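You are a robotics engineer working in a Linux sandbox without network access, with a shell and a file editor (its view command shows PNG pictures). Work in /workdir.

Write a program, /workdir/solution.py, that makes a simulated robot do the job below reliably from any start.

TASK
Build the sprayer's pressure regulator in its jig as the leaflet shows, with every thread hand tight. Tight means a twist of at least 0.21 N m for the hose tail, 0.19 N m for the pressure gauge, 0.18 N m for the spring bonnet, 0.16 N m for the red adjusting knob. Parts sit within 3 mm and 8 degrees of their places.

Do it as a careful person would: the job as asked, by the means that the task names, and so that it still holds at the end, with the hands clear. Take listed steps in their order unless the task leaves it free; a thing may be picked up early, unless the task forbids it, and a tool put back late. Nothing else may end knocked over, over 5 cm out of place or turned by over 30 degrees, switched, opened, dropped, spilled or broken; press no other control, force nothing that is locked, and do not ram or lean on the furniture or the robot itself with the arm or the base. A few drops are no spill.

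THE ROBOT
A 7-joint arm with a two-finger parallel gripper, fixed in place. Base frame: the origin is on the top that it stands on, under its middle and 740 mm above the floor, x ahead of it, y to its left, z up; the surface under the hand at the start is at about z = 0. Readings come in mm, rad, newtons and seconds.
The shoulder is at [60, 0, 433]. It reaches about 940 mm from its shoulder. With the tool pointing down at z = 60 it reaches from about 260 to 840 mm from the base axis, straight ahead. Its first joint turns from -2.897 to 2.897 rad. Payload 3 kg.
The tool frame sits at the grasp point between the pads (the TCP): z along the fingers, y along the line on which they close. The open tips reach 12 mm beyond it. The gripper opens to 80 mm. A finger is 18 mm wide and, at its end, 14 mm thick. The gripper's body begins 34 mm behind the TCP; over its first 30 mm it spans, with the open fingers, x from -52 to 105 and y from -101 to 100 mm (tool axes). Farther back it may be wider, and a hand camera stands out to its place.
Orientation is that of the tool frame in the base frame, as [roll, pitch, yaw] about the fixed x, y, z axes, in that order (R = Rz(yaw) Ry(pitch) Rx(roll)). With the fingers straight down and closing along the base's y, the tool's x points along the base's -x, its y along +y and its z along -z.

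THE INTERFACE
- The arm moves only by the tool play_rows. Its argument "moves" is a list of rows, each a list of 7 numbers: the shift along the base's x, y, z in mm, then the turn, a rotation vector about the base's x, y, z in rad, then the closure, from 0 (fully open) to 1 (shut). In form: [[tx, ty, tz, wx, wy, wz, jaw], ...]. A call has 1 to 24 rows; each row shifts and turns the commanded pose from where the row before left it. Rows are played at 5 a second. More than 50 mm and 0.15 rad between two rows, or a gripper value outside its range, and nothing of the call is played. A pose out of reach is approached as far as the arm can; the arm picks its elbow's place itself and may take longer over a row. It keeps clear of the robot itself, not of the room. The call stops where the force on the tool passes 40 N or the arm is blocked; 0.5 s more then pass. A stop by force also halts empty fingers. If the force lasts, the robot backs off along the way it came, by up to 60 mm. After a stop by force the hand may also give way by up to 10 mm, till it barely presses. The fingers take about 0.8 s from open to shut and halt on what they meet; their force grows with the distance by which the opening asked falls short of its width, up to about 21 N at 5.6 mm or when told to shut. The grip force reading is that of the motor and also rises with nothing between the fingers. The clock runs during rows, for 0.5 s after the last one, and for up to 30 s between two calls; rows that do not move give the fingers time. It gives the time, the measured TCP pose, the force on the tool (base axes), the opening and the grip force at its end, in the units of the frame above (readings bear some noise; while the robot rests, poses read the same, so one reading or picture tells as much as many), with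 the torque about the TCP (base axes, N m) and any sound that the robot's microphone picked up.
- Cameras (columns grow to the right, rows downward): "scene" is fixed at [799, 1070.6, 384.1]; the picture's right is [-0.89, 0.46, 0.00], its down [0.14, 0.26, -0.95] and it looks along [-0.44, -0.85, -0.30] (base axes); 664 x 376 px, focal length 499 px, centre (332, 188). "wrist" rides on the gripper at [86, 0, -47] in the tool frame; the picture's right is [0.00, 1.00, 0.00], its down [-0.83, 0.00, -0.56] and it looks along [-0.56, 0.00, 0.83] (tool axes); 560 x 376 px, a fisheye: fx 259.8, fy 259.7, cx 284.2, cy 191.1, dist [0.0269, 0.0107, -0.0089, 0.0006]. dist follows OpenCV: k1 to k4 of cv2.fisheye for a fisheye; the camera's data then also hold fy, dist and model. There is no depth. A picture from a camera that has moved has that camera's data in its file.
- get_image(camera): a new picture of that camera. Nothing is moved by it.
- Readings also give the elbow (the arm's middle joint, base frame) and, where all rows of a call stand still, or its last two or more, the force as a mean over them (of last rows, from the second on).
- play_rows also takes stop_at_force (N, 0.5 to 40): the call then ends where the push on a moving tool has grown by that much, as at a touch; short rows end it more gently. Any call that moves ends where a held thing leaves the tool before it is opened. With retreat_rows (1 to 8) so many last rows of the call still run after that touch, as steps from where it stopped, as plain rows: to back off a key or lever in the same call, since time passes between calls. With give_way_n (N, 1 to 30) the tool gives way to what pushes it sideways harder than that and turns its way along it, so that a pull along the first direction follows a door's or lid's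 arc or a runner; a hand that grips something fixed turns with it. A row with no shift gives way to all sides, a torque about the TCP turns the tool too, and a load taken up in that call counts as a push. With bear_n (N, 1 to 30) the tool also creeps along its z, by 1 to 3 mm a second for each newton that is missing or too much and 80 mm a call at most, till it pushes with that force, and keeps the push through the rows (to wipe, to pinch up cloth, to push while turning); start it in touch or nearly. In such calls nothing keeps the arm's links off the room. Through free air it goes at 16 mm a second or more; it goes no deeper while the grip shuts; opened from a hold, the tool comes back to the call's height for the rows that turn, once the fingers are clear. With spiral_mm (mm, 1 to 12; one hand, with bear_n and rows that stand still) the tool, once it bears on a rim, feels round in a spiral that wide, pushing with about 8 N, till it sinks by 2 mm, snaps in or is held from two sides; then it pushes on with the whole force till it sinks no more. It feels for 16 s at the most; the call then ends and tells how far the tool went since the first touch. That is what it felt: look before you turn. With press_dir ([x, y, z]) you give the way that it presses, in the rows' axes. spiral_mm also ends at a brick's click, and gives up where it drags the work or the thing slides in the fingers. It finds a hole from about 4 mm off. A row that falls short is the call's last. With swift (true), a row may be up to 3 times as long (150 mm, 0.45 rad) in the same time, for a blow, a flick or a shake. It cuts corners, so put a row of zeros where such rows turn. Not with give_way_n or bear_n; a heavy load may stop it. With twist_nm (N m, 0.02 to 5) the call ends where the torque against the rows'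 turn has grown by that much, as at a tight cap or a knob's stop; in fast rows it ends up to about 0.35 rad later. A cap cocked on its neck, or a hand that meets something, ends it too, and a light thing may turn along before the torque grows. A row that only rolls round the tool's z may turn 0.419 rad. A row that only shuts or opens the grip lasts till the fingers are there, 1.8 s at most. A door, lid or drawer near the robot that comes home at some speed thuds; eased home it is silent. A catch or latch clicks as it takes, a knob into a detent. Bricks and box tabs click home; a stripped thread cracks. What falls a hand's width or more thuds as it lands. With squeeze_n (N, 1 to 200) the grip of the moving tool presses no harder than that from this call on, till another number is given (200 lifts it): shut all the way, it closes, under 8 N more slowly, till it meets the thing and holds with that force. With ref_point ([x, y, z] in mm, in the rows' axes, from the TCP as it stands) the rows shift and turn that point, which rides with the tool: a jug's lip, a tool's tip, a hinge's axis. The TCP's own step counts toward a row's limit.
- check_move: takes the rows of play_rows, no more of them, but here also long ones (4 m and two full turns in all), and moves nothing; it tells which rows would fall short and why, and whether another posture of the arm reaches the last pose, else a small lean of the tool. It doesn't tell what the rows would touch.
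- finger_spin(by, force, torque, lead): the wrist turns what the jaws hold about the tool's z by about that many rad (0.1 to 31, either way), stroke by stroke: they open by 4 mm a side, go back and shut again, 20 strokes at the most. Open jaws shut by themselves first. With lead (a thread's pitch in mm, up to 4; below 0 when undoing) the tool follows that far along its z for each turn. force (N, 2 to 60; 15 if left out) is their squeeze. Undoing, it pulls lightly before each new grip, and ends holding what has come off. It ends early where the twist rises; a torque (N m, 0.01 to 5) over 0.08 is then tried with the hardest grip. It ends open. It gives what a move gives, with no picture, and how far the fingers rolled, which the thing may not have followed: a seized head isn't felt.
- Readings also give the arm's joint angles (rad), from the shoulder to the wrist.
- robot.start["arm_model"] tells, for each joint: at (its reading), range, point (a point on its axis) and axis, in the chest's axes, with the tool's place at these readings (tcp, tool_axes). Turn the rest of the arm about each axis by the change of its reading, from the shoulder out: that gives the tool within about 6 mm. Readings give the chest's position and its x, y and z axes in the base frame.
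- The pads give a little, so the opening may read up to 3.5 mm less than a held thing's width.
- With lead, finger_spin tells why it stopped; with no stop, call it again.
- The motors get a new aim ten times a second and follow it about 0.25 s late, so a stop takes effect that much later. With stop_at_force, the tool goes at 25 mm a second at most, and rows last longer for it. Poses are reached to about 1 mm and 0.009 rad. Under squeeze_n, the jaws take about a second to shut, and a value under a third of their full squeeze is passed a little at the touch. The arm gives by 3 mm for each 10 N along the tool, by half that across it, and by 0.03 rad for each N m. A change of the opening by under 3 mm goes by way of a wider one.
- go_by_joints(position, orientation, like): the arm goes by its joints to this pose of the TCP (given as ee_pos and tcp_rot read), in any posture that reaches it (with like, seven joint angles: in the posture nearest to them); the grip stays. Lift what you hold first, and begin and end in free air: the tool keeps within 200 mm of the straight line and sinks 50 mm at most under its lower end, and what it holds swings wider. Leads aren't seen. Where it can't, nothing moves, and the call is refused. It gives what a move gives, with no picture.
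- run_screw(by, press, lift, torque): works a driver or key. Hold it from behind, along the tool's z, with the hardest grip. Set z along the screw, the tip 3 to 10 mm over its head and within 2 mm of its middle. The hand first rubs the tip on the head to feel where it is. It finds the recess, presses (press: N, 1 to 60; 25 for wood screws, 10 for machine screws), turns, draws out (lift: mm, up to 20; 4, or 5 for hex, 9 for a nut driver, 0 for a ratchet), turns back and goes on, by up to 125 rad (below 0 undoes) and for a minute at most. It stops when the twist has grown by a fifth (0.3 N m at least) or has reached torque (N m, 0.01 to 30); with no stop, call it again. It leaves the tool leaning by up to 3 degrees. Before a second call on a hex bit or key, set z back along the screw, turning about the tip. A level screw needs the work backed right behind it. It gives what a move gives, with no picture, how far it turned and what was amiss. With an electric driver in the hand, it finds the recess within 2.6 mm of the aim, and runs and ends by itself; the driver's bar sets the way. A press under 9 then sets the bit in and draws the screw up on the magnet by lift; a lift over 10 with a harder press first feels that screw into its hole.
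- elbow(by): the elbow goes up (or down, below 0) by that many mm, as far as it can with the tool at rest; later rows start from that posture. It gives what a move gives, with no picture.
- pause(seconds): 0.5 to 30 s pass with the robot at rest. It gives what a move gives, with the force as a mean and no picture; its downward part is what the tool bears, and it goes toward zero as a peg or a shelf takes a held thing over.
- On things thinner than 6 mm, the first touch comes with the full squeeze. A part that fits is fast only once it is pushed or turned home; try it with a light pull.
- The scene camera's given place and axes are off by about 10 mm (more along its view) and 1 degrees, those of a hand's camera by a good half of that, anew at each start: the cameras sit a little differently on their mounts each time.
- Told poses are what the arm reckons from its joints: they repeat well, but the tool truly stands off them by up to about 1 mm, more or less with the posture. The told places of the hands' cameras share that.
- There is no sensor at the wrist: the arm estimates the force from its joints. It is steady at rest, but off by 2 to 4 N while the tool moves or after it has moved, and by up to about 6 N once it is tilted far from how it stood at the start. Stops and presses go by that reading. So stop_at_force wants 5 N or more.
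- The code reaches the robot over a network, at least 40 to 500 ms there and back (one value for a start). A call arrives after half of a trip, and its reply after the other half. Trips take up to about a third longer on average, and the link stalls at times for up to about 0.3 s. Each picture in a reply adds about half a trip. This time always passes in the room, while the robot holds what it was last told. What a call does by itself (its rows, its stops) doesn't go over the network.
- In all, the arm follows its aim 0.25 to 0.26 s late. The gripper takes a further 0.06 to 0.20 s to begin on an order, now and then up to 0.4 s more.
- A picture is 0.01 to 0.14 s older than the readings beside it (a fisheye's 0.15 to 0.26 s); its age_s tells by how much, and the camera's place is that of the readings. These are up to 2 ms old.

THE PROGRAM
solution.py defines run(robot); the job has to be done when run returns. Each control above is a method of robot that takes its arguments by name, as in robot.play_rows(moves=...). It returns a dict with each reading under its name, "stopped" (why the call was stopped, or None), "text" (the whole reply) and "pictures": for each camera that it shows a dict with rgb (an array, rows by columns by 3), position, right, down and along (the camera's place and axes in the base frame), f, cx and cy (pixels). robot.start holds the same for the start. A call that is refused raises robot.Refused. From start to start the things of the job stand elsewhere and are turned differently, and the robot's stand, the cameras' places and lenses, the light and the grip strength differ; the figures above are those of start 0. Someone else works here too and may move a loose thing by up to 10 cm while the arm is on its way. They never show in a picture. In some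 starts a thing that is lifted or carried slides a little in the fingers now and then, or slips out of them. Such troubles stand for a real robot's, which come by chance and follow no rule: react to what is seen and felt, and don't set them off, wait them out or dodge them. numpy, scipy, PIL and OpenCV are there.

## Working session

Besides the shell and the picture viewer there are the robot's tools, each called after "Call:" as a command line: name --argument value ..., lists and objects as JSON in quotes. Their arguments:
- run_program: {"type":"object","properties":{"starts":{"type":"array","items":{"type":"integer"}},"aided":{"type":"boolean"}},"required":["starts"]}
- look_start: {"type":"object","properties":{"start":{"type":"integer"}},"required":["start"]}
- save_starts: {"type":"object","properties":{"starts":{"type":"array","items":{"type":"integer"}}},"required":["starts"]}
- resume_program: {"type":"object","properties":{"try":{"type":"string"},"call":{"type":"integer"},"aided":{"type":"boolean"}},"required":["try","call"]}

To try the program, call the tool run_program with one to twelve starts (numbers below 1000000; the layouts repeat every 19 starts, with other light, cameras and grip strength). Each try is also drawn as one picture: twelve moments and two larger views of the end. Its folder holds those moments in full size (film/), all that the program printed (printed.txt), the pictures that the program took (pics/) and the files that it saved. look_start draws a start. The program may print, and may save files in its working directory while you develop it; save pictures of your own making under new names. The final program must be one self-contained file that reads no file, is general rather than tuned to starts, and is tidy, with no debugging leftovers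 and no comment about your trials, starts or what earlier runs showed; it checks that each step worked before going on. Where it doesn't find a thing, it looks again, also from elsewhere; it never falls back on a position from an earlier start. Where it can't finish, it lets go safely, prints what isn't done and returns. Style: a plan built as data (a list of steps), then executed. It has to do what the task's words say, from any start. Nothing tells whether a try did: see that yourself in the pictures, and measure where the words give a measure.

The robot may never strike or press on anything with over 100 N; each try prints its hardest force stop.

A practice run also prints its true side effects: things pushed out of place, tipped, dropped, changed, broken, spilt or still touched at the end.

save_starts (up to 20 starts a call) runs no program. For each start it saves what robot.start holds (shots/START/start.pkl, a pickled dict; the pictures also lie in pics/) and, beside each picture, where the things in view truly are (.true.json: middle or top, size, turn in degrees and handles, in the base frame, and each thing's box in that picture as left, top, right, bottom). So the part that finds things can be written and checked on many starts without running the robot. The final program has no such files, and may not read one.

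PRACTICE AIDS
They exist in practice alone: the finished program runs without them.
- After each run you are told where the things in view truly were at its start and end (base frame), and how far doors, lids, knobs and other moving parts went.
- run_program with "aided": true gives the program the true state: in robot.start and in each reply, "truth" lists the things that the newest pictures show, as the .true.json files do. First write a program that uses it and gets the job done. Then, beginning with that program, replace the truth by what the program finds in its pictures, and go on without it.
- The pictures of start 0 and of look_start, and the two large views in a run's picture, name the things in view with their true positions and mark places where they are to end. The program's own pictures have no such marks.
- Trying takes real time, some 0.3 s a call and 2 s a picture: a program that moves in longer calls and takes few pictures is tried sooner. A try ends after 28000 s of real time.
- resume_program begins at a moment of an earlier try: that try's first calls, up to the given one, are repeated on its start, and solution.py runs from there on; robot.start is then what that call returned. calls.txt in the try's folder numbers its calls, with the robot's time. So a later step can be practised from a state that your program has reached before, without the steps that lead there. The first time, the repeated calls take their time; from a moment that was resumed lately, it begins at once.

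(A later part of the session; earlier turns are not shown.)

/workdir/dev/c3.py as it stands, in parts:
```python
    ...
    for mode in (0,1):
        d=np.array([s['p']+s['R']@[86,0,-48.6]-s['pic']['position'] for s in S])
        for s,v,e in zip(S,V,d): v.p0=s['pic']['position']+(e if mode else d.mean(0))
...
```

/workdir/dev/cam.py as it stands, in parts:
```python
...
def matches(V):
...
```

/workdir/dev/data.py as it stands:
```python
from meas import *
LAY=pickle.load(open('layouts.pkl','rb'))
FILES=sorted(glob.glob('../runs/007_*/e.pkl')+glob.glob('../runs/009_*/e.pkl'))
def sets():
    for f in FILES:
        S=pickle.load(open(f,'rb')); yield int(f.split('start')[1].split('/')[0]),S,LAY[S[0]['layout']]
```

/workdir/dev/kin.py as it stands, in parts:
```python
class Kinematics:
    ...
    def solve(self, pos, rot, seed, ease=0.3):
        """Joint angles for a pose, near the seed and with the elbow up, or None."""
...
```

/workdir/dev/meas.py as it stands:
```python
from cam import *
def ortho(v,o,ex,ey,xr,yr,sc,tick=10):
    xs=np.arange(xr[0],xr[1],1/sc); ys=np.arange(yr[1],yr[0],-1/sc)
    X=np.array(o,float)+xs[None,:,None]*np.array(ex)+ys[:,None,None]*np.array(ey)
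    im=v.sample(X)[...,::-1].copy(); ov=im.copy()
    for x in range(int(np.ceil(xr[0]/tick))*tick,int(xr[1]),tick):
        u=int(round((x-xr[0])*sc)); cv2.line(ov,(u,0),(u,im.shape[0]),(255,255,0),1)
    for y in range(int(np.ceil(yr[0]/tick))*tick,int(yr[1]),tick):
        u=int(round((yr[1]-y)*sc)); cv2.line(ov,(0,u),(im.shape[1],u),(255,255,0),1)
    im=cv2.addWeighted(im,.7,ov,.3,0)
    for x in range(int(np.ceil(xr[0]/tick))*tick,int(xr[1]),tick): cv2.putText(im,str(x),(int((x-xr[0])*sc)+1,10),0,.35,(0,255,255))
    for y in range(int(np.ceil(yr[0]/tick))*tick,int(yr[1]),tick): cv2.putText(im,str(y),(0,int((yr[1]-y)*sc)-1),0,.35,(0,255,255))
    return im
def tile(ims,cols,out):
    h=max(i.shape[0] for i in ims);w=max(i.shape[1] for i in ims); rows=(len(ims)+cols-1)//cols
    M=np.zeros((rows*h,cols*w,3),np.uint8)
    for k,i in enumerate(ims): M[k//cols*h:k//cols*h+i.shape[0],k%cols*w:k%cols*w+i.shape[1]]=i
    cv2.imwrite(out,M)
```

View /workdir/m0.png

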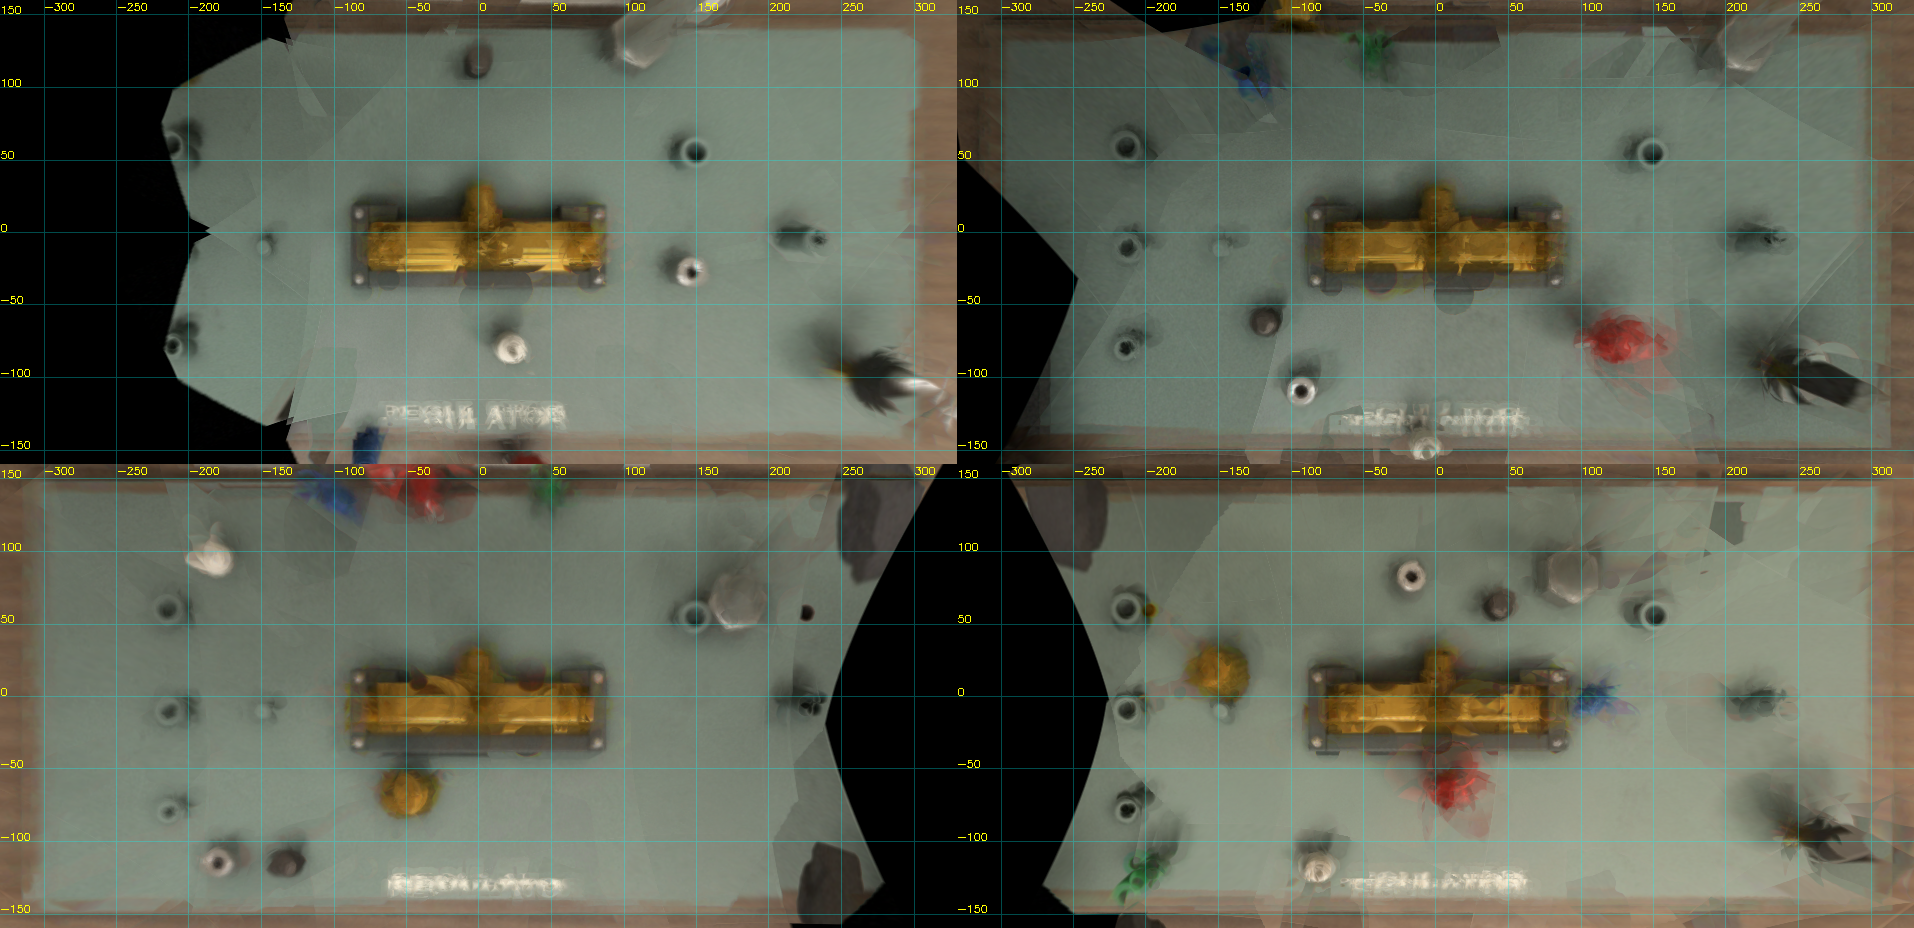

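```bash
cd /workdir/dev; cat > p0_head.py <<'E'
"""Builds the sprayer's pressure regulator in its jig, in the order of the leaflet.

The wrist camera surveys the bench and calibrates itself. Every part is found by
fitting its turned outline to the pictures, taken with a grip that clears its
neighbours, set upright if it has fallen, put in its place, tightened and checked.
Lengths are in mm and angles in rad.
"""
from dataclasses import dataclass
from itertools import combinations, product

import cv2
import numpy as np
from scipy import ndimage
from scipy.optimize import least_squares
from scipy.spatial.transform import Rotation as Rot

E
cat > p1_geom.py <<'E'

# ---------------------------------------------------------------- geometry

UP = np.array([0.0, 0.0, 1.0])
TOOL_DOWN = np.diag([-1.0, 1.0, -1.0])


def rotm(rotvec):
    return Rot.from_rotvec(rotvec).as_matrix()


def unit(v):
    return v / (np.linalg.norm(v, axis=-1, keepdims=True) + 1e-12)


def heading(angle):
    return np.stack([np.cos(angle), np.sin(angle), np.zeros_like(angle)], -1)


def angle_between(a, b):
    return float(np.arccos(np.clip(a @ b, -1, 1)))


def grid(xs, ys, zs):
    return np.stack(np.meshgrid(xs, ys, zs, indexing="ij"), -1).reshape(-1, 3).astype(float)


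def box_skin(low, high, pitch):
    points = grid(*(np.linspace(a, b, int(np.ceil((b - a) / pitch)) + 1) for a, b in zip(low, high)))
    return points[((points == low) | (points == high)).any(1)]


def box_distance(points, low, high):
    beyond = np.maximum(np.subtract(low, points), points - high)
    return np.linalg.norm(np.maximum(beyond, 0), axis=-1) + np.minimum(beyond.max(-1), 0)


class Pose:
    """A rigid transform; calling it maps local points to the outer frame."""

    def __init__(self, pos=(0, 0, 0), rot=np.eye(3)):
        self.pos, self.rot = np.array(pos, float), np.array(rot, float)

    def __call__(self, points):
        return np.asarray(points) @ self.rot.T + self.pos

    def __matmul__(self, other):
        return Pose(self(other.pos), self.rot @ other.rot)

    def local(self, points):
        return (points - self.pos) @ self.rot

    def inverse(self):
        return Pose(-self.pos @ self.rot, self.rot.T)

    def moved(self, shift):
        return Pose(self.pos + shift, self.rot)

    def turned(self, rotvec, about):
        rot = rotm(rotvec)
        return Pose(about + rot @ (self.pos - about), rot @ self.rot)

    @property
    def axis(self):
        return self.rot[:, 2]

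    @property
    def tilt(self):
        return angle_between(self.axis, UP)


class Shape:
    """A turned solid. Its outline lists (radius, height, material) from the foot's middle to the top's."""

    CELL = 0.25

    def __init__(self, outline):
        self.corners = np.array([corner[:2] for corner in outline], float)
        self.materials = np.array([corner[2] for corner in outline[1:]])
        self.radius, self.height = self.corners.max(0)
        self.middle = UP * self.height / 2
        self.reach = np.hypot(self.radius, self.height / 2)
        self.normals = unit(np.diff(self.corners, axis=0))[:, ::-1] * [1, -1]
        self.map_distances()
        self.sample_skin(np.clip(self.reach / 9, 1.6, 3.2))

    def map_distances(self):
        """Tabulates the signed distance to the solid over radius and height."""
        section = np.r_[self.corners, self.corners[::-1] * [-1, 1]].astype(np.float32)
        self.field = np.array([[-cv2.pointPolygonTest(section, (r, h), True)
                                for h in np.arange(0, self.height + 2 * self.CELL, self.CELL)]
                               for r in np.arange(0, self.radius + 2 * self.CELL, self.CELL)])

    def sample_skin(self, pitch):
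        """Spreads points over the surface and along its circular edges."""
        def circle(radius):
            return heading(np.linspace(0, 2 * np.pi, max(6, int(2 * np.pi * radius / pitch)), endpoint=False))

        skin, rims = [], []
        for face, (a, b) in enumerate(zip(self.corners, self.corners[1:])):
            length, normal = np.linalg.norm(b - a), self.normals[face]
            count = int(np.ceil(length / pitch))
            for r, h in a + np.outer((np.arange(count) + 0.5) / count, b - a):
                ring = circle(r)
                skin += [(r * out + h * UP, normal[0] * out + normal[1] * UP,
                          2 * np.pi * r * length / count / len(ring), face) for out in ring]
            if face:
                rims += [(a[0] * out + a[1] * UP, out, face) for out in circle(a[0])]
        self.skin, self.skin_normal, self.skin_area, self.skin_face = map(np.array, zip(*skin))
        self.rim, self.rim_out, self.rim_face = map(np.array, zip(*rims))
        self.pitch = pitch

    def distance(self, points):
        r, h = np.hypot(points[..., 0], points[..., 1]), points[..., 2]
        near_r, near_h = np.minimum(r, self.radius), np.clip(h, 0, self.height)
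        inner = self.field[(near_r / self.CELL + 0.5).astype(int), (near_h / self.CELL + 0.5).astype(int)]
        outer = np.hypot(r - near_r, h - near_h)
        return np.where(outer > 0, np.hypot(outer, np.maximum(inner, 0)), inner)

    def in_sight(self, points, eye):
        steps = np.geomspace(1, 2 * self.reach, 16)[:, None, None]
        return self.distance(points + steps * unit(eye - points)).min(0) > -0.3

    def seen_skin(self, eye):
        """The surface points that an eye sees, with their apparent areas and materials."""
        area = self.skin_area * (self.skin_normal * unit(eye - self.skin)).sum(1)
        seen = np.flatnonzero(area > 0)
        seen = seen[self.in_sight(self.skin[seen], eye)]
        return self.skin[seen], area[seen], self.materials[self.skin_face[seen]]

    def seen_edges(self, eye):
        """Points on the contours and creases that an eye sees, with their tangents and weights."""
        sight = eye - self.rim
        sight = np.c_[(sight * self.rim_out).sum(1), sight[:, 2]]
        below, above = ((self.normals[self.rim_face + k] * sight).sum(1) > 0 for k in (-1, 0))
        strong = (below != above) | (self.materials[self.rim_face - 1] != self.materials[self.rim_face])
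        points, tangents = [self.rim], [np.cross(UP, self.rim_out)]
        weights = [(below | above) * np.where(strong, 1, 0.3)]
        for a, b, normal in zip(self.corners, self.corners[1:], self.normals):
            if normal[0] < 0.1:
                continue
            cosine = (normal @ a - normal[1] * eye[2]) / (normal[0] * np.hypot(*eye[:2]) + 1e-9)
            if abs(cosine) >= 1:
                continue
            count = int(np.ceil(np.linalg.norm(b - a) / self.pitch))
            for out in heading(np.arctan2(eye[1], eye[0]) + np.arccos(cosine) * np.array([1, -1])):
                points.append((a + np.outer((np.arange(count) + 0.5) / count, b - a)) @ [out, UP])
                tangents.append(np.tile(unit(b - a) @ [out, UP], (count, 1)))
                weights.append(np.ones(count))
        points, tangents, weights = map(np.concatenate, (points, tangents, weights))
        seen = (weights > 0) & self.in_sight(points, eye)
        return points[seen], tangents[seen], weights[seen]


def finger_boxes(opening):
    """Both fingers as boxes in the tool frame, the two tips first."""
    half = opening / 2
    boxes = []
    for depth, inner, outer, back, front in FINGER:
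        boxes.append(((-depth, half + inner, back), (depth, half + outer, front)))
        boxes.append(((-depth, -half - outer, back), (depth, -half - inner, front)))
    return boxes

E
cat > p0_data.py <<'E'
# The parts as turned outlines: (radius, height, material of the stretch that ends there).
OUTLINES = {
    "spring bonnet": [(0, 56, ""), (12, 56, "bore"), (14, 0, "bore"), (19.3, 0, "steel"), (19.3, 12, "steel"),
                      (14.8, 13, "steel"), (14.8, 64, "steel"), (13, 66, "steel"), (5, 66, "steel"),
                      (5, 58, "bore"), (0, 58, "bore")],
    "pressure gauge": [(0, 0, ""), (6, 0, "brass"), (6, 18, "brass"), (20, 18, "black"), (20, 35, "black"),
                       (21, 35, "steel"), (21, 39, "steel"), (20, 40, "steel"), (18.5, 40, "steel"),
                       (0, 39.5, "white")],
    "red adjusting knob": [(0, 0, ""), (4, 0, "steel"), (4, 18, "steel"), (16.8, 18, "red"), (16.8, 35, "red"),
                           (15, 37, "red"), (0, 37, "red")],
    "hose tail": [(0, 17, ""), (10.5, 17, "brass bore"), (10.5, 0, "brass bore"), (15.3, 0, "brass"),
                  (15.3, 21, "brass"), (14, 22, "brass"), (5.8, 22, "brass"), (5.8, 48, "brass"),
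                  (3.5, 48, "brass"), (3.5, 30, "brass bore"), (0, 30, "brass bore")],
    "blue valve spring": [(6, 30, ""), (6, 0, "blue"), (8.6, 0, "blue"), (8.6, 30, "blue"), (6, 30, "blue")],
    "green outlet strainer": [(0, 0, ""), (5.6, 0, "mesh"), (5.6, 16, "mesh"), (8.8, 16, "green"),
                              (8.8, 23, "green"), (4.6, 23, "green"), (0, 23, "black")],
    "white valve poppet": [(0, 0, ""), (2.5, 0, "white"), (6, 8, "white"), (9.8, 8, "white"), (9.8, 16, "white"),
                           (4.6, 16, "white"), (4.6, 28.5, "white"), (3.4, 30, "white"), (0, 30, "white")],
    "steel seat ring": [(3.8, 10, ""), (3.8, 0, "bore"), (8.8, 0, "steel"), (9.8, 1, "steel"), (9.8, 11, "steel"),
                        (9, 12, "steel"), (5.4, 12, "steel"), (3.8, 10, "steel"), (3.8, 9, "bore")],
    "spring button": [(0, 0, ""), (4.5, 0, "dark"), (4.5, 7, "dark"), (9.3, 7, "dark"), (9.3, 14.5, "dark"),
                      (8, 16, "dark"), (0, 16, "dark")],
}

# The body's ports in the board's frame: (x, y, outline).
OUTLET, CHAMBER, GAUGE_PORT = (-62, -10), (0, -10), (62, -10)
PORTS = {
    OUTLET: [(10.2, 42, ""), (10.2, 58, "brass"), (6.2, 58, "brass"), (6.2, 42, "brass bore")],
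    CHAMBER: [(16.5, 42, ""), (16.5, 52, "brass"), (14, 52, "brass"), (14, 64, "brass"), (10.1, 64, "brass"),
              (10.1, 42, "brass bore")],
    GAUGE_PORT: [(10.5, 42, ""), (10.5, 51, "brass"), (6.6, 51, "brass"), (6.6, 42, "brass bore")],
}
BOARD = ((-320, -150, -20), (320, 150, 14))
JIG = ((-89, -39, 0), (89, 21, 27))
LETTERING = ((-72, -146, 0), (72, -120, 15))
BODY = [((-76, -26, 0), (76, 6, 42)), ((-11, 0, 0), (11, 31, 42))]
HOLDERS = [((x - r, y - r, 0), (x + r, y + r, top)) for x, y, r, top in
           [(-215, 60, 10, 24), (-215, -10, 10, 25), (-215, -80, 8, 24), (-150, -10, 6, 25), (150, 55, 10, 25),
            (222, -5, 9, 32)]]

# The robot: its stand in the base frame, its hand in the tool frame.
STAND = [((-210, -138, 68), (152, 213, 100)), ((-90, -85, 0), (135, 85, 330)), ((-200, 135, 0), (-110, 225, 900))]
HAND = [((-24, -103, -105), (24, 103, -34)), ((-53, -19, -85), (-24, 19, -34)), ((24, -7, -95), (70, 7, -60)),
        ((-47, -92, -140), (47, 47, -90))]
CAMERA = ((68, -19, -85), (115, 19, -39))
CAMERA_MOUNT = np.array([86, 0, -48.6])
FINGER = [(9.5, 0, 14.5, -10, 12), (10.5, 6, 21, -20, -10), (11, 8, 28, -34, -20)]  # half depth, y from, to, z from, to
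PAD_FRONT, PAD_TIP, PAD_THICKNESS = 9.0, 9.3, 9.4

E
cat > p2_vision.py <<'E'

# ---------------------------------------------------------------- vision

def sample(image, pixels):
    """Bilinear values of a one-channel image at (column, row) positions."""
    return ndimage.map_coordinates(image, [pixels[..., 1], pixels[..., 0]], order=1)


class Mount:
    """How the wrist camera truly sits, against the pose that is told for it."""

    def __init__(self):
        self.error, self.bias = Pose(), np.zeros(3)


class View:
    """One picture and the camera that took it."""

    def __init__(self, picture, mount, tool=None, opening=80):
        self.rgb, self.mount, self.tool, self.opening = picture["rgb"], mount, tool, opening
        axes = np.array([picture["right"], picture["down"], picture["along"]]).T
        self.told = Pose(picture["position"], Rot.from_matrix(axes).as_matrix())
        self.focal = np.array([picture["f"], picture.get("fy", picture["f"])])
        self.centre = np.array([picture["cx"], picture["cy"]])
        self.lens = [*picture["dist"][::-1], 1] if picture.get("model") == "fisheye" else None
        self.log = np.log(self.rgb.astype(np.float32) + 10)
        self.usable = self.find_usable()
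        self.colour = self.backdrop = None
        self.odds_cache = {}

    @property
    def pose(self):
        return self.told.moved(self.mount.bias) @ self.mount.error

    def project(self, points):
        local = self.pose.local(points)
        across = np.hypot(local[..., 0], local[..., 1]) + 1e-9
        angle = np.minimum(np.arctan2(across, local[..., 2]), 1.5)
        radius = angle * np.polyval(self.lens, angle ** 2) if self.lens else np.tan(angle)
        return local[..., :2] * (radius / across)[..., None] * self.focal + self.centre

    def rays(self, pixels):
        plane = (pixels - self.centre) / self.focal
        radius = np.linalg.norm(plane, axis=-1, keepdims=True) + 1e-9
        angle = np.arctan(radius)
        for _ in range(5 if self.lens else 0):
            angle = radius / np.polyval(self.lens, angle ** 2)
        return np.concatenate([plane / radius * np.sin(angle), np.cos(angle)], -1) @ self.pose.rot.T

    def pixels(self):
        return np.moveaxis(np.indices(self.rgb.shape[:2])[::-1], 0, -1)

    def silhouette(self, clouds, margin):
        """The pixels covered by convex solids that are given as point clouds."""
        mask = np.zeros(self.rgb.shape[:2], np.uint8)
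        for cloud in clouds:
            cv2.fillConvexPoly(mask, cv2.convexHull(self.project(cloud).round().astype(np.int32)), 1)
        return cv2.dilate(mask, np.ones((2 * margin + 1,) * 2, np.uint8)) > 0

    def find_usable(self):
        """1 where the picture shows the room, 0 on the hand and the lens's rim."""
        if self.tool is None:
            return np.ones(self.rgb.shape[:2], np.float32)
        hand = [self.tool(box_skin(*box, 30)) for box in finger_boxes(self.opening)]
        palm = [self.tool(box_skin((-24, y, -60), (24, y + 26, -34), 30)) for y in range(-104, 104, 26)]
        inside = np.linalg.norm((self.pixels() - self.centre) / self.focal, axis=-1) < 1.06
        return (inside & ~self.silhouette(hand + palm, 1)).astype(np.float32)

    def learn_backdrop(self, bench):
        """Measures colours against the board's, and how common each is on the surface behind it."""
        surfaces = bench.surfaces(self.pose.pos, self.rays(self.pixels()))
        self.usable = self.find_usable() * (surfaces > 0)
        colour = self.log - self.log[..., 1:2] * [1, 0, 1]
        board = (surfaces == 1) & (self.usable > 0)
        if board.sum() > 3000:
            bench.board_colour = np.median(colour[board], axis=0)
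        self.colour = np.arcsinh((colour - bench.board_colour) / [0.3, 2, 0.3]).astype(np.float32)
        cell = np.clip((self.colour / 0.08 + 40).round().astype(int), 0, 79) @ [6400, 80, 1]
        density = np.zeros(cell.shape, np.float32)
        for surface in range(1, surfaces.max() + 1):
            region = (surfaces == surface) & (self.usable > 0)
            counts = np.bincount(cell[region], minlength=80 ** 3).reshape(80, 80, 80).astype(np.float32)
            table = ndimage.gaussian_filter(counts, 0.8).ravel() / (region.sum() + 500) / 0.08 ** 3
            density = np.maximum(density, table[cell] * ndimage.binary_dilation(region, iterations=3))
        self.backdrop, self.odds_cache = density + 0.002, {}

    def odds(self, material):
        """Per pixel, the log odds that it shows this material and not the backdrop."""
        if material not in self.odds_cache:
            mean, spread = np.array(COLOURS[material], np.float32)
            density = np.exp(-0.5 * (((self.colour - mean) / spread) ** 2).sum(-1)) / (15.75 * spread.prod())
            self.odds_cache[material] = np.minimum(np.log(0.1 + 0.9 * density / self.backdrop), 3) * self.usable
        return self.odds_cache[material]


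def match_features(views):
    """Pairs of views with the pixels at which both show the same spots."""
    sift, found, pairs = cv2.SIFT_create(contrastThreshold=0.015, enable_precise_upscale=True), [], []
    for view in views:
        mask = cv2.erode(view.usable.astype(np.uint8), np.ones((41, 41), np.uint8))
        spots, marks = sift.detectAndCompute(cv2.cvtColor(view.rgb, cv2.COLOR_RGB2GRAY), mask)
        if len(spots) > 5:
            found.append((view, np.array([spot.pt for spot in spots]), marks))
    for (one, spots_one, marks_one), (two, spots_two, marks_two) in combinations(found, 2):
        good = [m for m, rival in cv2.BFMatcher().knnMatch(marks_one, marks_two, k=2)
                if m.distance < 0.7 * rival.distance]
        if len(good) > 5 and np.linalg.norm(one.told.pos - two.told.pos) > 30:
            a, b = spots_one[[m.queryIdx for m in good]], spots_two[[m.trainIdx for m in good]]
            near = np.abs(ray_gap(one, two, a, b)) < 15
            pairs.append((one, two, a[near], b[near]))
    return pairs


def ray_gap(one, two, a, b):
    """By how many pixels the rays of matched spots miss each other."""
    base, ray_a, ray_b = unit(one.pose.pos - two.pose.pos), one.rays(a), two.rays(b)
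    normal_a, normal_b = np.cross(base, ray_a), np.cross(base, ray_b)
    return one.focal[0] * (normal_a * ray_b).sum(1) / np.sqrt((normal_a ** 2 + normal_b ** 2).sum(1))


def find_pad_edges(views):
    """The pads' tips and backs in the picture, as (pixel, tool axis, coordinate on that axis)."""
    view, edges = views[-1], []
    grey = ndimage.gaussian_filter(np.median([v.rgb.mean(2) for v in views], axis=0), 0.6)
    across, along = np.arange(-4, 4, 0.1), np.linspace(-2.5, 2.5, 6)
    for side in (-1, 1):
        back = side * (view.opening / 2 + PAD_THICKNESS)
        for spot, axis, way in (((PAD_FRONT, back - 5 * side, PAD_TIP), 2, 1), ((PAD_FRONT, back, 0), 1, side)):
            line = spot + np.outer(across * way, np.eye(3)[axis])
            patch = view.project(view.tool(line[:, None] + np.outer(along, np.eye(3)[3 - axis])))
            rise = ndimage.gaussian_filter1d(sample(grey, patch).mean(1), 2.5, order=1)
            edges.append((view.project(view.tool(line[rise.argmax()])), axis, spot[axis]))
    return edges


def calibrate(views, mount):
    """Fits the camera's mount to the views and to the pads; returns the matched spots in space."""
    mount.bias = np.mean([view.tool(CAMERA_MOUNT) - view.told.pos for view in views], axis=0)
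    pairs, last = match_features(views), views[-1]
    if sum(len(pair[2]) for pair in pairs) < 60:
        raise Trouble("the pictures share too little to calibrate the camera")

    def misses(x, pad_edges):
        mount.error = Pose(x[:3], rotm(x[3:] / 200))
        eye, off = last.tool.local(last.pose.pos), []
        for pixel, axis, value in pad_edges:
            ray = last.rays(pixel) @ last.tool.rot
            off.append((eye + ray * (PAD_FRONT - eye[0]) / ray[0])[axis] - value)
        return np.concatenate([ray_gap(*pair) for pair in pairs] + [np.repeat(off, 150) * 0.4])

    x = least_squares(misses, np.zeros(6), args=([],), loss="soft_l1", f_scale=0.3).x
    misses(x, [])
    misses(least_squares(misses, x, args=(find_pad_edges(views),), loss="cauchy", f_scale=0.5).x, [])
    spots = []
    for one, two, a, b in pairs:
        ray_a, ray_b = one.rays(a), two.rays(b)
        normal = np.cross(ray_a, ray_b)
        spread = (normal ** 2).sum(1) + 1e-12
        depth = (np.cross(two.pose.pos - one.pose.pos, ray_b) * normal).sum(1) / spread
        spots.append((one.pose.pos + ray_a * depth[:, None])[(spread > 0.03) & (np.abs(ray_gap(one, two, a, b)) < 1)])
    return np.concatenate(spots)


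def spot_board(views):
    """The green board with its brass body and the leaflet behind it, roughly, and how well it matches."""
    cell = 6
    ticks = np.arange(-1080, 1081, cell)
    ground = grid(ticks, ticks, [0]).reshape(len(ticks), -1, 3)
    maps, seen = np.zeros((3, *ground.shape[:2]), np.float32), np.zeros(ground.shape[:2], np.float32)
    for view in views:
        red, green, blue = np.moveaxis(view.log, -1, 0)
        cues = [(np.tanh((green - red - 0.02) / 0.08), 14),
                (np.clip(np.minimum(green - blue - 0.4, green - red + 0.7) / 0.3, 0, 1), 40),
                (np.tanh((blue - np.median(blue)) / 0.5), 60)]
        for layer, (cue, height) in zip(maps, cues):
            layer += sample(cue * view.usable, view.project(ground + height * UP))
        seen += sample(view.usable, view.project(ground + 14 * UP))
    maps /= np.maximum(seen, 1)
    span = np.arange(-396, 397, cell)
    around, best = grid(span, span, [5]).reshape(len(span), -1, 3), (-np.inf, None)
    for yaw in np.radians(np.arange(0, 360, 3)):
        local = around @ rotm(yaw * UP)
        edge, body = box_distance(local, *BOARD), np.minimum(*(box_distance(local, *box) for box in BODY))
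        behind = (np.abs(local[..., 0]) < 180) & (np.abs(np.abs(local[..., 1]) - 230) < 40)
        pairs = [((edge < 0) & (body > 25), (edge > 0) & (edge < 35)), (body < 0, (body > 8) & (body < 30)),
                 (behind & (local[..., 1] > 0), behind & (local[..., 1] < 0))]
        score = sum(weight * cv2.matchTemplate(layer, (yes / yes.sum() - no / no.sum()).astype(np.float32),
                                               cv2.TM_CCORR)
                    for layer, (yes, no), weight in zip(maps, pairs, (1, 1, 0.3)))
        if score.max() > best[0]:
            i, j = np.unravel_index(score.argmax(), score.shape)
            best = score.max(), Pose(ground[i + len(span) // 2, j + len(span) // 2], rotm(yaw * UP))
    return best


def fit_edges(model, pose, views, slack, blur=(2.5, 1.5, 1.0, 0.8), hidden=None):
    """Moves a model until its edges lie on the pictures' edges; returns the pose and the match, 0 to 1.

    slack: how far it may be off, as six spreads (shift, turn) or as rows of such motions.
    """
    freedom = np.diag(slack) if np.ndim(slack) == 1 else np.array(slack)
    amount, match = np.zeros(len(freedom)), 0.0
    steps = np.arange(-6, 6.1, 0.5)
    for sigma in blur:
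        pivot, rows = pose(model.middle), []
        for view in views:
            points, tangents, weights = model.seen_edges(pose.local(view.pose.pos))
            points, tangents = pose(points), tangents @ pose.rot.T
            if hidden:
                weights = weights * ~hidden(points, view.pose.pos)
            pixels = view.project(points)
            along = view.project(points + 0.1 * tangents) - pixels
            normal = unit(along)[:, ::-1] * [1, -1]
            line = pixels[:, None] + steps[:, None] * max(1, sigma / 2) * normal[:, None]
            levels = np.stack([sample(view.log[..., c], line) for c in range(3)], -1)
            change = np.gradient(np.exp(levels), axis=1) / np.exp(levels).mean(1, keepdims=True)
            grey = change.mean(-1)
            strength = grey ** 2 + 4 * ((change - grey[..., None]) ** 2).sum(-1)
            weights = weights * (sample(view.usable, line[:, 6:-6]).min(1) > 0.5)
            weights = weights * np.minimum(np.linalg.norm(along, axis=1) / 0.1, 2)
            pull = np.stack([((view.project(points + 0.1 * e) - pixels) * normal).sum(1) / 0.1 for e in np.eye(3)], 1)
            rows.append((np.c_[pull, np.cross(points - pivot, pull)] @ freedom.T, strength, weights))
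        slope, strength, weights = map(np.concatenate, zip(*rows))
        strength /= strength.max(1, keepdims=True) + 0.025 ** 2
        offsets, step = steps * max(1, sigma / 2), np.zeros(len(freedom))
        for _ in range(12):
            votes = strength * np.exp(-0.5 * ((offsets - (slope @ step)[:, None]) / sigma) ** 2)
            total = votes.sum(1)
            trust = weights * total / (total + 1)
            target = votes @ offsets / (total + 1e-9)
            step = np.linalg.solve((slope.T * trust) @ slope + 4 * np.eye(len(step)),
                                   slope.T @ (trust * target) - 4 * amount)
        amount += step
        motion = step @ freedom
        pose = pose.turned(motion[3:], pivot).moved(motion[:3])
        match = weights @ votes.max(1) / (weights.sum() + 10)
    return pose, match


def colour_match(shape, pose, views, shifts=np.zeros((1, 3)), hidden=None):
    """For each shift of the pose: the evidence (log odds times area) and the area that it rests on."""
    evidence, area = np.zeros(len(shifts)), np.full(len(shifts), 1e-6)
    for view in views:
        points, areas, materials = shape.seen_skin(pose.local(view.pose.pos))
        points = pose(points)
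        if hidden:
            areas = areas * ~hidden(points, view.pose.pos)
        pixels = view.project(points + shifts[:, None])
        for material in set(materials):
            chosen = materials == material
            evidence += sample(view.odds(material), pixels[:, chosen]) @ areas[chosen]
        area += sample(view.usable, pixels[len(shifts) // 2]) @ areas
    return evidence, area

E
cat > p3_bench.py <<'E'

# ---------------------------------------------------------------- the bench

class Trouble(Exception):
    """A step did not work."""


class Bench:
    """What is known of the work place: the board, the leaflet and where each part is."""

    def __init__(self, board):
        self.board, self.board_colour = board, np.zeros(3)
        self.leaflet = np.array([165.0, 0.0, 0.55])
        self.middle = np.array([*CHAMBER, 60.0])
        self.shapes = {name: Shape(outline) for name, outline in OUTLINES.items()}
        self.ports = [(Shape(outline), Pose((*place, 0))) for place, outline in PORTS.items()]
        self.parts = {}

    def seen_edges(self, eye):
        """The edges of the body's three ports, in the board's frame."""
        edges = [(pose, *shape.seen_edges(pose.local(eye))) for shape, pose in self.ports]
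        return map(np.concatenate, zip(*((pose(points), tangents, weights)
                                         for pose, points, tangents, weights in edges)))

    def measure_board(self, views):
        """Sets the board's pose exactly from the ports; returns how well they match."""
        slack = [10, 10, 1, 1e-4, 1e-4, 0.1]
        fits = [fit_edges(self, self.board.moved(shift), views, slack, (4, 2.5, 1.5, 1.0, 0.8))
                for shift in grid((-5, 0, 5), (-5, 0, 5), [0])]
        self.board, match = max(fits, key=lambda fit: fit[1])
        return match

    def measure_leaflet(self, spots):
        """Fits the leaflet's plane, y = a + b x + c z in the board's frame."""
        x, y, z = self.board.local(spots).T
        on = (np.abs(y - 178 - 0.57 * z) < 35) & (z > 8) & (z < 270)
        if on.sum() >= 12:
            terms = np.c_[np.ones(on.sum()), x[on], z[on]]
            self.leaflet = least_squares(lambda k: terms @ k - y[on], self.leaflet, loss="soft_l1").x

    def leaflet_distance(self, local):
        a, b, c = self.leaflet
        return (a + b * local[..., 0] + c * local[..., 2] - local[..., 1]) / np.hypot(1, c)

    def floor(self, points):
        """The height of the board or the table under the points."""
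        over = (np.abs(self.board.local(points)[..., :2]) < BOARD[1][:2]).all(-1)
        return self.board.pos[2] + BOARD[1][2] * over

    def surfaces(self, eye, rays):
        """What each ray meets: 0 nothing of use, 1 board, 2 table, 3 leaflet, 4 jig, 5 lettering."""
        def crosses(box, height, frame=self.board):
            return box_distance(hit(height, frame)[..., :2], box[0][:2], box[1][:2]) < 0

        def hit(height, frame=self.board):
            return frame.local(eye + rays * ((height - eye[2]) / np.minimum(rays[..., 2:], -1e-3)))

        in_stand = [crosses(STAND[0], height, Pose()) & (eye[2] > height) for height in (68, 100)]
        return np.select([in_stand[0] | in_stand[1] | (rays[..., 2] > -0.05),
                          crosses(JIG, 14) | crosses(JIG, 27) | crosses(BODY[0], 45) | crosses(BODY[0], 64)
                          | crosses(BODY[1], 35), crosses(LETTERING, 14), crosses(BOARD, 14),
                          self.leaflet_distance(hit(0)) < 0], [0, 4, 5, 1, 3], 2)

    def distance(self, points, without=(), within=25):
        """How far each point is from everything on the bench, exact up to the given distance."""
        local = self.board.local(points)
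        nearest = np.minimum(local[..., 2], self.leaflet_distance(local))
        for cloud, boxes in ((local, [BOARD, JIG, *BODY, *HOLDERS]), (points, STAND)):
            low, high = cloud.reshape(-1, 3).min(0) - within, cloud.reshape(-1, 3).max(0) + within
            for box in boxes:
                if (low < box[1]).all() and (high > box[0]).all():
                    nearest = np.minimum(nearest, box_distance(cloud, *box))
        solids = [(shape, self.board @ pose) for shape, pose in self.ports]
        solids += [(self.shapes[name], pose) for name, pose in self.parts.items() if name not in without]
        for shape, pose in solids:
            if box_distance(pose(shape.middle), low, high) < shape.reach:
                nearest = np.minimum(nearest, shape.distance(pose.local(points)))
        return nearest

    def screen(self, name):
        """A test for the points of this part that other things hide from an eye."""
        def hidden(points, eye):
            steps = np.geomspace(3, 70, 10)[:, None, None]
            return self.distance(points + steps * unit(eye - points), [name], 0).min(0) < 0
        return hidden

E
cat > mk.sh <<'E'
cd /workdir/dev; cat p0_head.py p0_data.py p0_col.py p1_geom.py p2_vision.py p3_bench.py $(ls p4*.py p5*.py 2>/dev/null) > sol.py
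E
echo "COLOURS={}" > p0_col.py; sh mk.sh
cat > t1.py <<'E'
from data import sets,pickle,np
import sol,time
from sol import *
OUT={}
for st,S,T in sets():
    t0=time.time(); m=Mount(); V=[View(s['pic'],m,Pose(s['p'],s['R']),s['w']) for s in S]
    tb=Pose([*T['regulator board']['centre'][:2],0],rotm([0,0,np.radians(T['regulator board']['yaw'])]))
    def err(b): d=tb.inverse()@b; return np.r_[d.pos,np.degrees(Rot.from_matrix(d.rot).as_rotvec()[2])].round(1)
    s0,b0=spot_board(V[:1]); s2,b2=spot_board([View(S[0]['scene'],Mount())]); t1=time.time()
    W=[v for v,s in zip(V,S) if s['tag']=='survey']
    spots=calibrate(V[:1]+W,m); t2=time.time(); s1,b1=spot_board(W)
    B=Bench(b1); q=B.measure_board(W[-3:]); B.measure_leaflet(spots)
    e=max(np.abs(fit_edges(B,B.board,[v],[3,3,1e-3,1e-5,1e-5,1e-5])[0].pos-B.board.pos).max() for v in W[-3:])
    print(st,'%.1f'%s0,err(b0)[[0,1,3]].round(),'%.1f'%s2,err(b2)[[0,1,3]].round(),'%.1f'%s1,err(b1)[[0,1,3]].round(),'%.2f'%q,err(B.board),'%.2f'%e,B.leaflet[0].round(),'%.0f %.0f %.0f'%(t1-t0,t2-t1,time.time()-t2))
    OUT[st]=(m.error.pos,m.error.rot,m.bias,B.board.pos,B.board.rot,B.leaflet)
pickle.dump(OUT,open('cal.pkl','wb'))
E
python3 t1.py
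```

```text
19 2.4 [-1. -3. -0.] 2.2 [16. 14. -0.] 2.3 [ 3.  1. -0.] 0.57 [ 0.8  0.5  0.2 -0.1] 0.27 166.0 2 2 2
20 1.8 [ -8. -11.  -3.] 2.0 [-8. -3. -3.] 2.3 [-4.  1.  0.] 0.56 [-0.5  0.2  0.8  0.2] 0.17 173.0 2 2 1
29 1.7 [-4. -4.  0.] 2.3 [ 38. -52.   0.] 2.4 [2. 2. 0.] 0.57 [-0.  -0.3  0.4  0.1] 0.17 181.0 2 2 1
32 1.6 [ 0. -4.  0.] 2.1 [-24.  14.   0.] 2.0 [0. 2. 0.] 0.55 [ 0.1  0.   0.6 -0.1] 0.23 179.0 2 1 1
35 2.0 [11. 10.  3.] 1.8 [-18.  -3.  -0.] 2.5 [ 3.  1. -0.] 0.58 [ 0.5 -0.4  0.2  0.1] 0.20 182.0 2 2 2
36 2.3 [ -6. -14.  -0.] 2.1 [-18.  -1.  -0.] 2.3 [-1. -1. -0.] 0.61 [ 0.3 -0.4 -0.  -0.1] 0.28 185.0 2 2 1
40 1.8 [5. 4. 0.] 1.9 [ 18. -18.   0.] 2.1 [ 1. -1.  0.] 0.53 [ 0.5 -0.3  1.5  0. ] 0.27 174.0 2 2 1
41 2.0 [ 4.  3. -0.] 2.3 [-17. -10.  -0.] 2.5 [ 0. -1. -0.] 0.58 [-0.8 -1.5  0.9  0.2] 0.31 180.0 2 2 2
42 2.3 [ 8. -4. -0.] 2.3 [ -4. -10.  -0.] 2.2 [-4.  2. -0.] 0.58 [-0.1  0.6  0.4 -0. ] 0.15 180.0 2 2 2
44 2.0 [ 3.  1. -0.] 2.2 [32.  6. -0.] 2.3 [ 3.  1. -0.] 0.57 [ 0.9  0.4  0.7 -0.1] 0.31 182.0 2 2 2
45 1.6 [-8. -1.  0.] 2.2 [13. 12.  0.] 1.9 [ 1. -1.  0.] 0.58 [0.4 0.8 0.3 0. ] 0.27 184.0 2 2 2
46 1.7 [-6. 10.  0.] 2.5 [-6. 10.  0.] 2.4 [0. 4. 0.] 0.51 [-0.   0.2  0.4  0.1] 0.40 184.0 2 2 2
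47 1.6 [ 0.  6. -0.] 2.0 [-72.  18.  -0.] 2.4 [ 4.  1. -0.] 0.57 [0.2 0.5 1.  0. ] 0.18 178.0 2 2 2
49 2.3 [  4. -20.  -0.] 2.4 [ -8. -38.  -3.] 2.3 [-2. -2. -0.] 0.54 [-0.1 -0.5  0.4  0.1] 0.27 181.0 2 2 1
50 2.0 [-2.  0.  0.] 1.8 [ 46. -24.   0.] 2.4 [-2.  0.  0.] 0.59 [-0.5  0.2  0.3  0.1] 0.19 179.0 2 2 2
52 2.2 [  8. -11.  -0.] 1.6 [16. 15. -0.] 2.3 [-1. -2. -0.] 0.55 [ 0.5 -0.9 -0.4  0.1] 0.45 180.0 2 1 1
53 2.4 [ -5. -13.  -0.] 2.3 [ -9. -18.  -0.] 2.4 [-1. -1. -0.] 0.58 [ 1.  -1.3  0.2 -0. ] 0.23 173.0 2 2 2
56 2.1 [0. 8. 0.] 2.3 [42. -4.  0.] 2.5 [0. 2. 0.] 0.53 [-0.2  1.1  0.5 -0. ] 0.29 183.0 2 2 2
```

```bash
cd /workdir; ls; ls dev; cat dev/mk.sh; wc -l dev/*.py
```

```text
dev
m0.png
m1.png
m2.png
m3.png
mont.py
pics
runs
shots
solution.py
start0
tab.py
ba.py
base.py
c1.py
c2.py
c3.py
cal.pkl
cam.py
data.py
e1.py
e2.py
e3.py
e4.py
e5.py
e6.py
k1.py
kin.py
lay.py
layouts.pkl
m1.py
m2.py
m3.py
m4.py
meas.py
mk.sh
off.pkl
p0_col.py
p0_data.py
p0_head.py
p1_geom.py
p2_vision.py
p3_bench.py
sol.py
t1.py
cd /workdir/dev; cat p0_head.py p0_data.py p0_col.py p1_geom.py p2_vision.py p3_bench.py $(ls p4*.py p5*.py 2>/dev/null) > sol.py
   16 dev/ba.py
   38 dev/base.py
   29 dev/c1.py
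    7 dev/c2.py
   29 dev/c3.py
   46 dev/cam.py
    6 dev/data.py
   21 dev/e1.py
   32 dev/e2.py
   29 dev/e3.py
   23 dev/e4.py
   18 dev/e5.py
   25 dev/e6.py
   12 dev/k1.py
   39 dev/kin.py
    1 dev/lay.py
   17 dev/m1.py
   10 dev/m2.py
    7 dev/m3.py
    7 dev/m4.py
   18 dev/meas.py
    1 dev/p0_col.py
   49 dev/p0_data.py
   16 dev/p0_head.py
  163 dev/p1_geom.py
  254 dev/p2_vision.py
   86 dev/p3_bench.py
  569 dev/sol.py
   16 dev/t1.py
 1584 total
```

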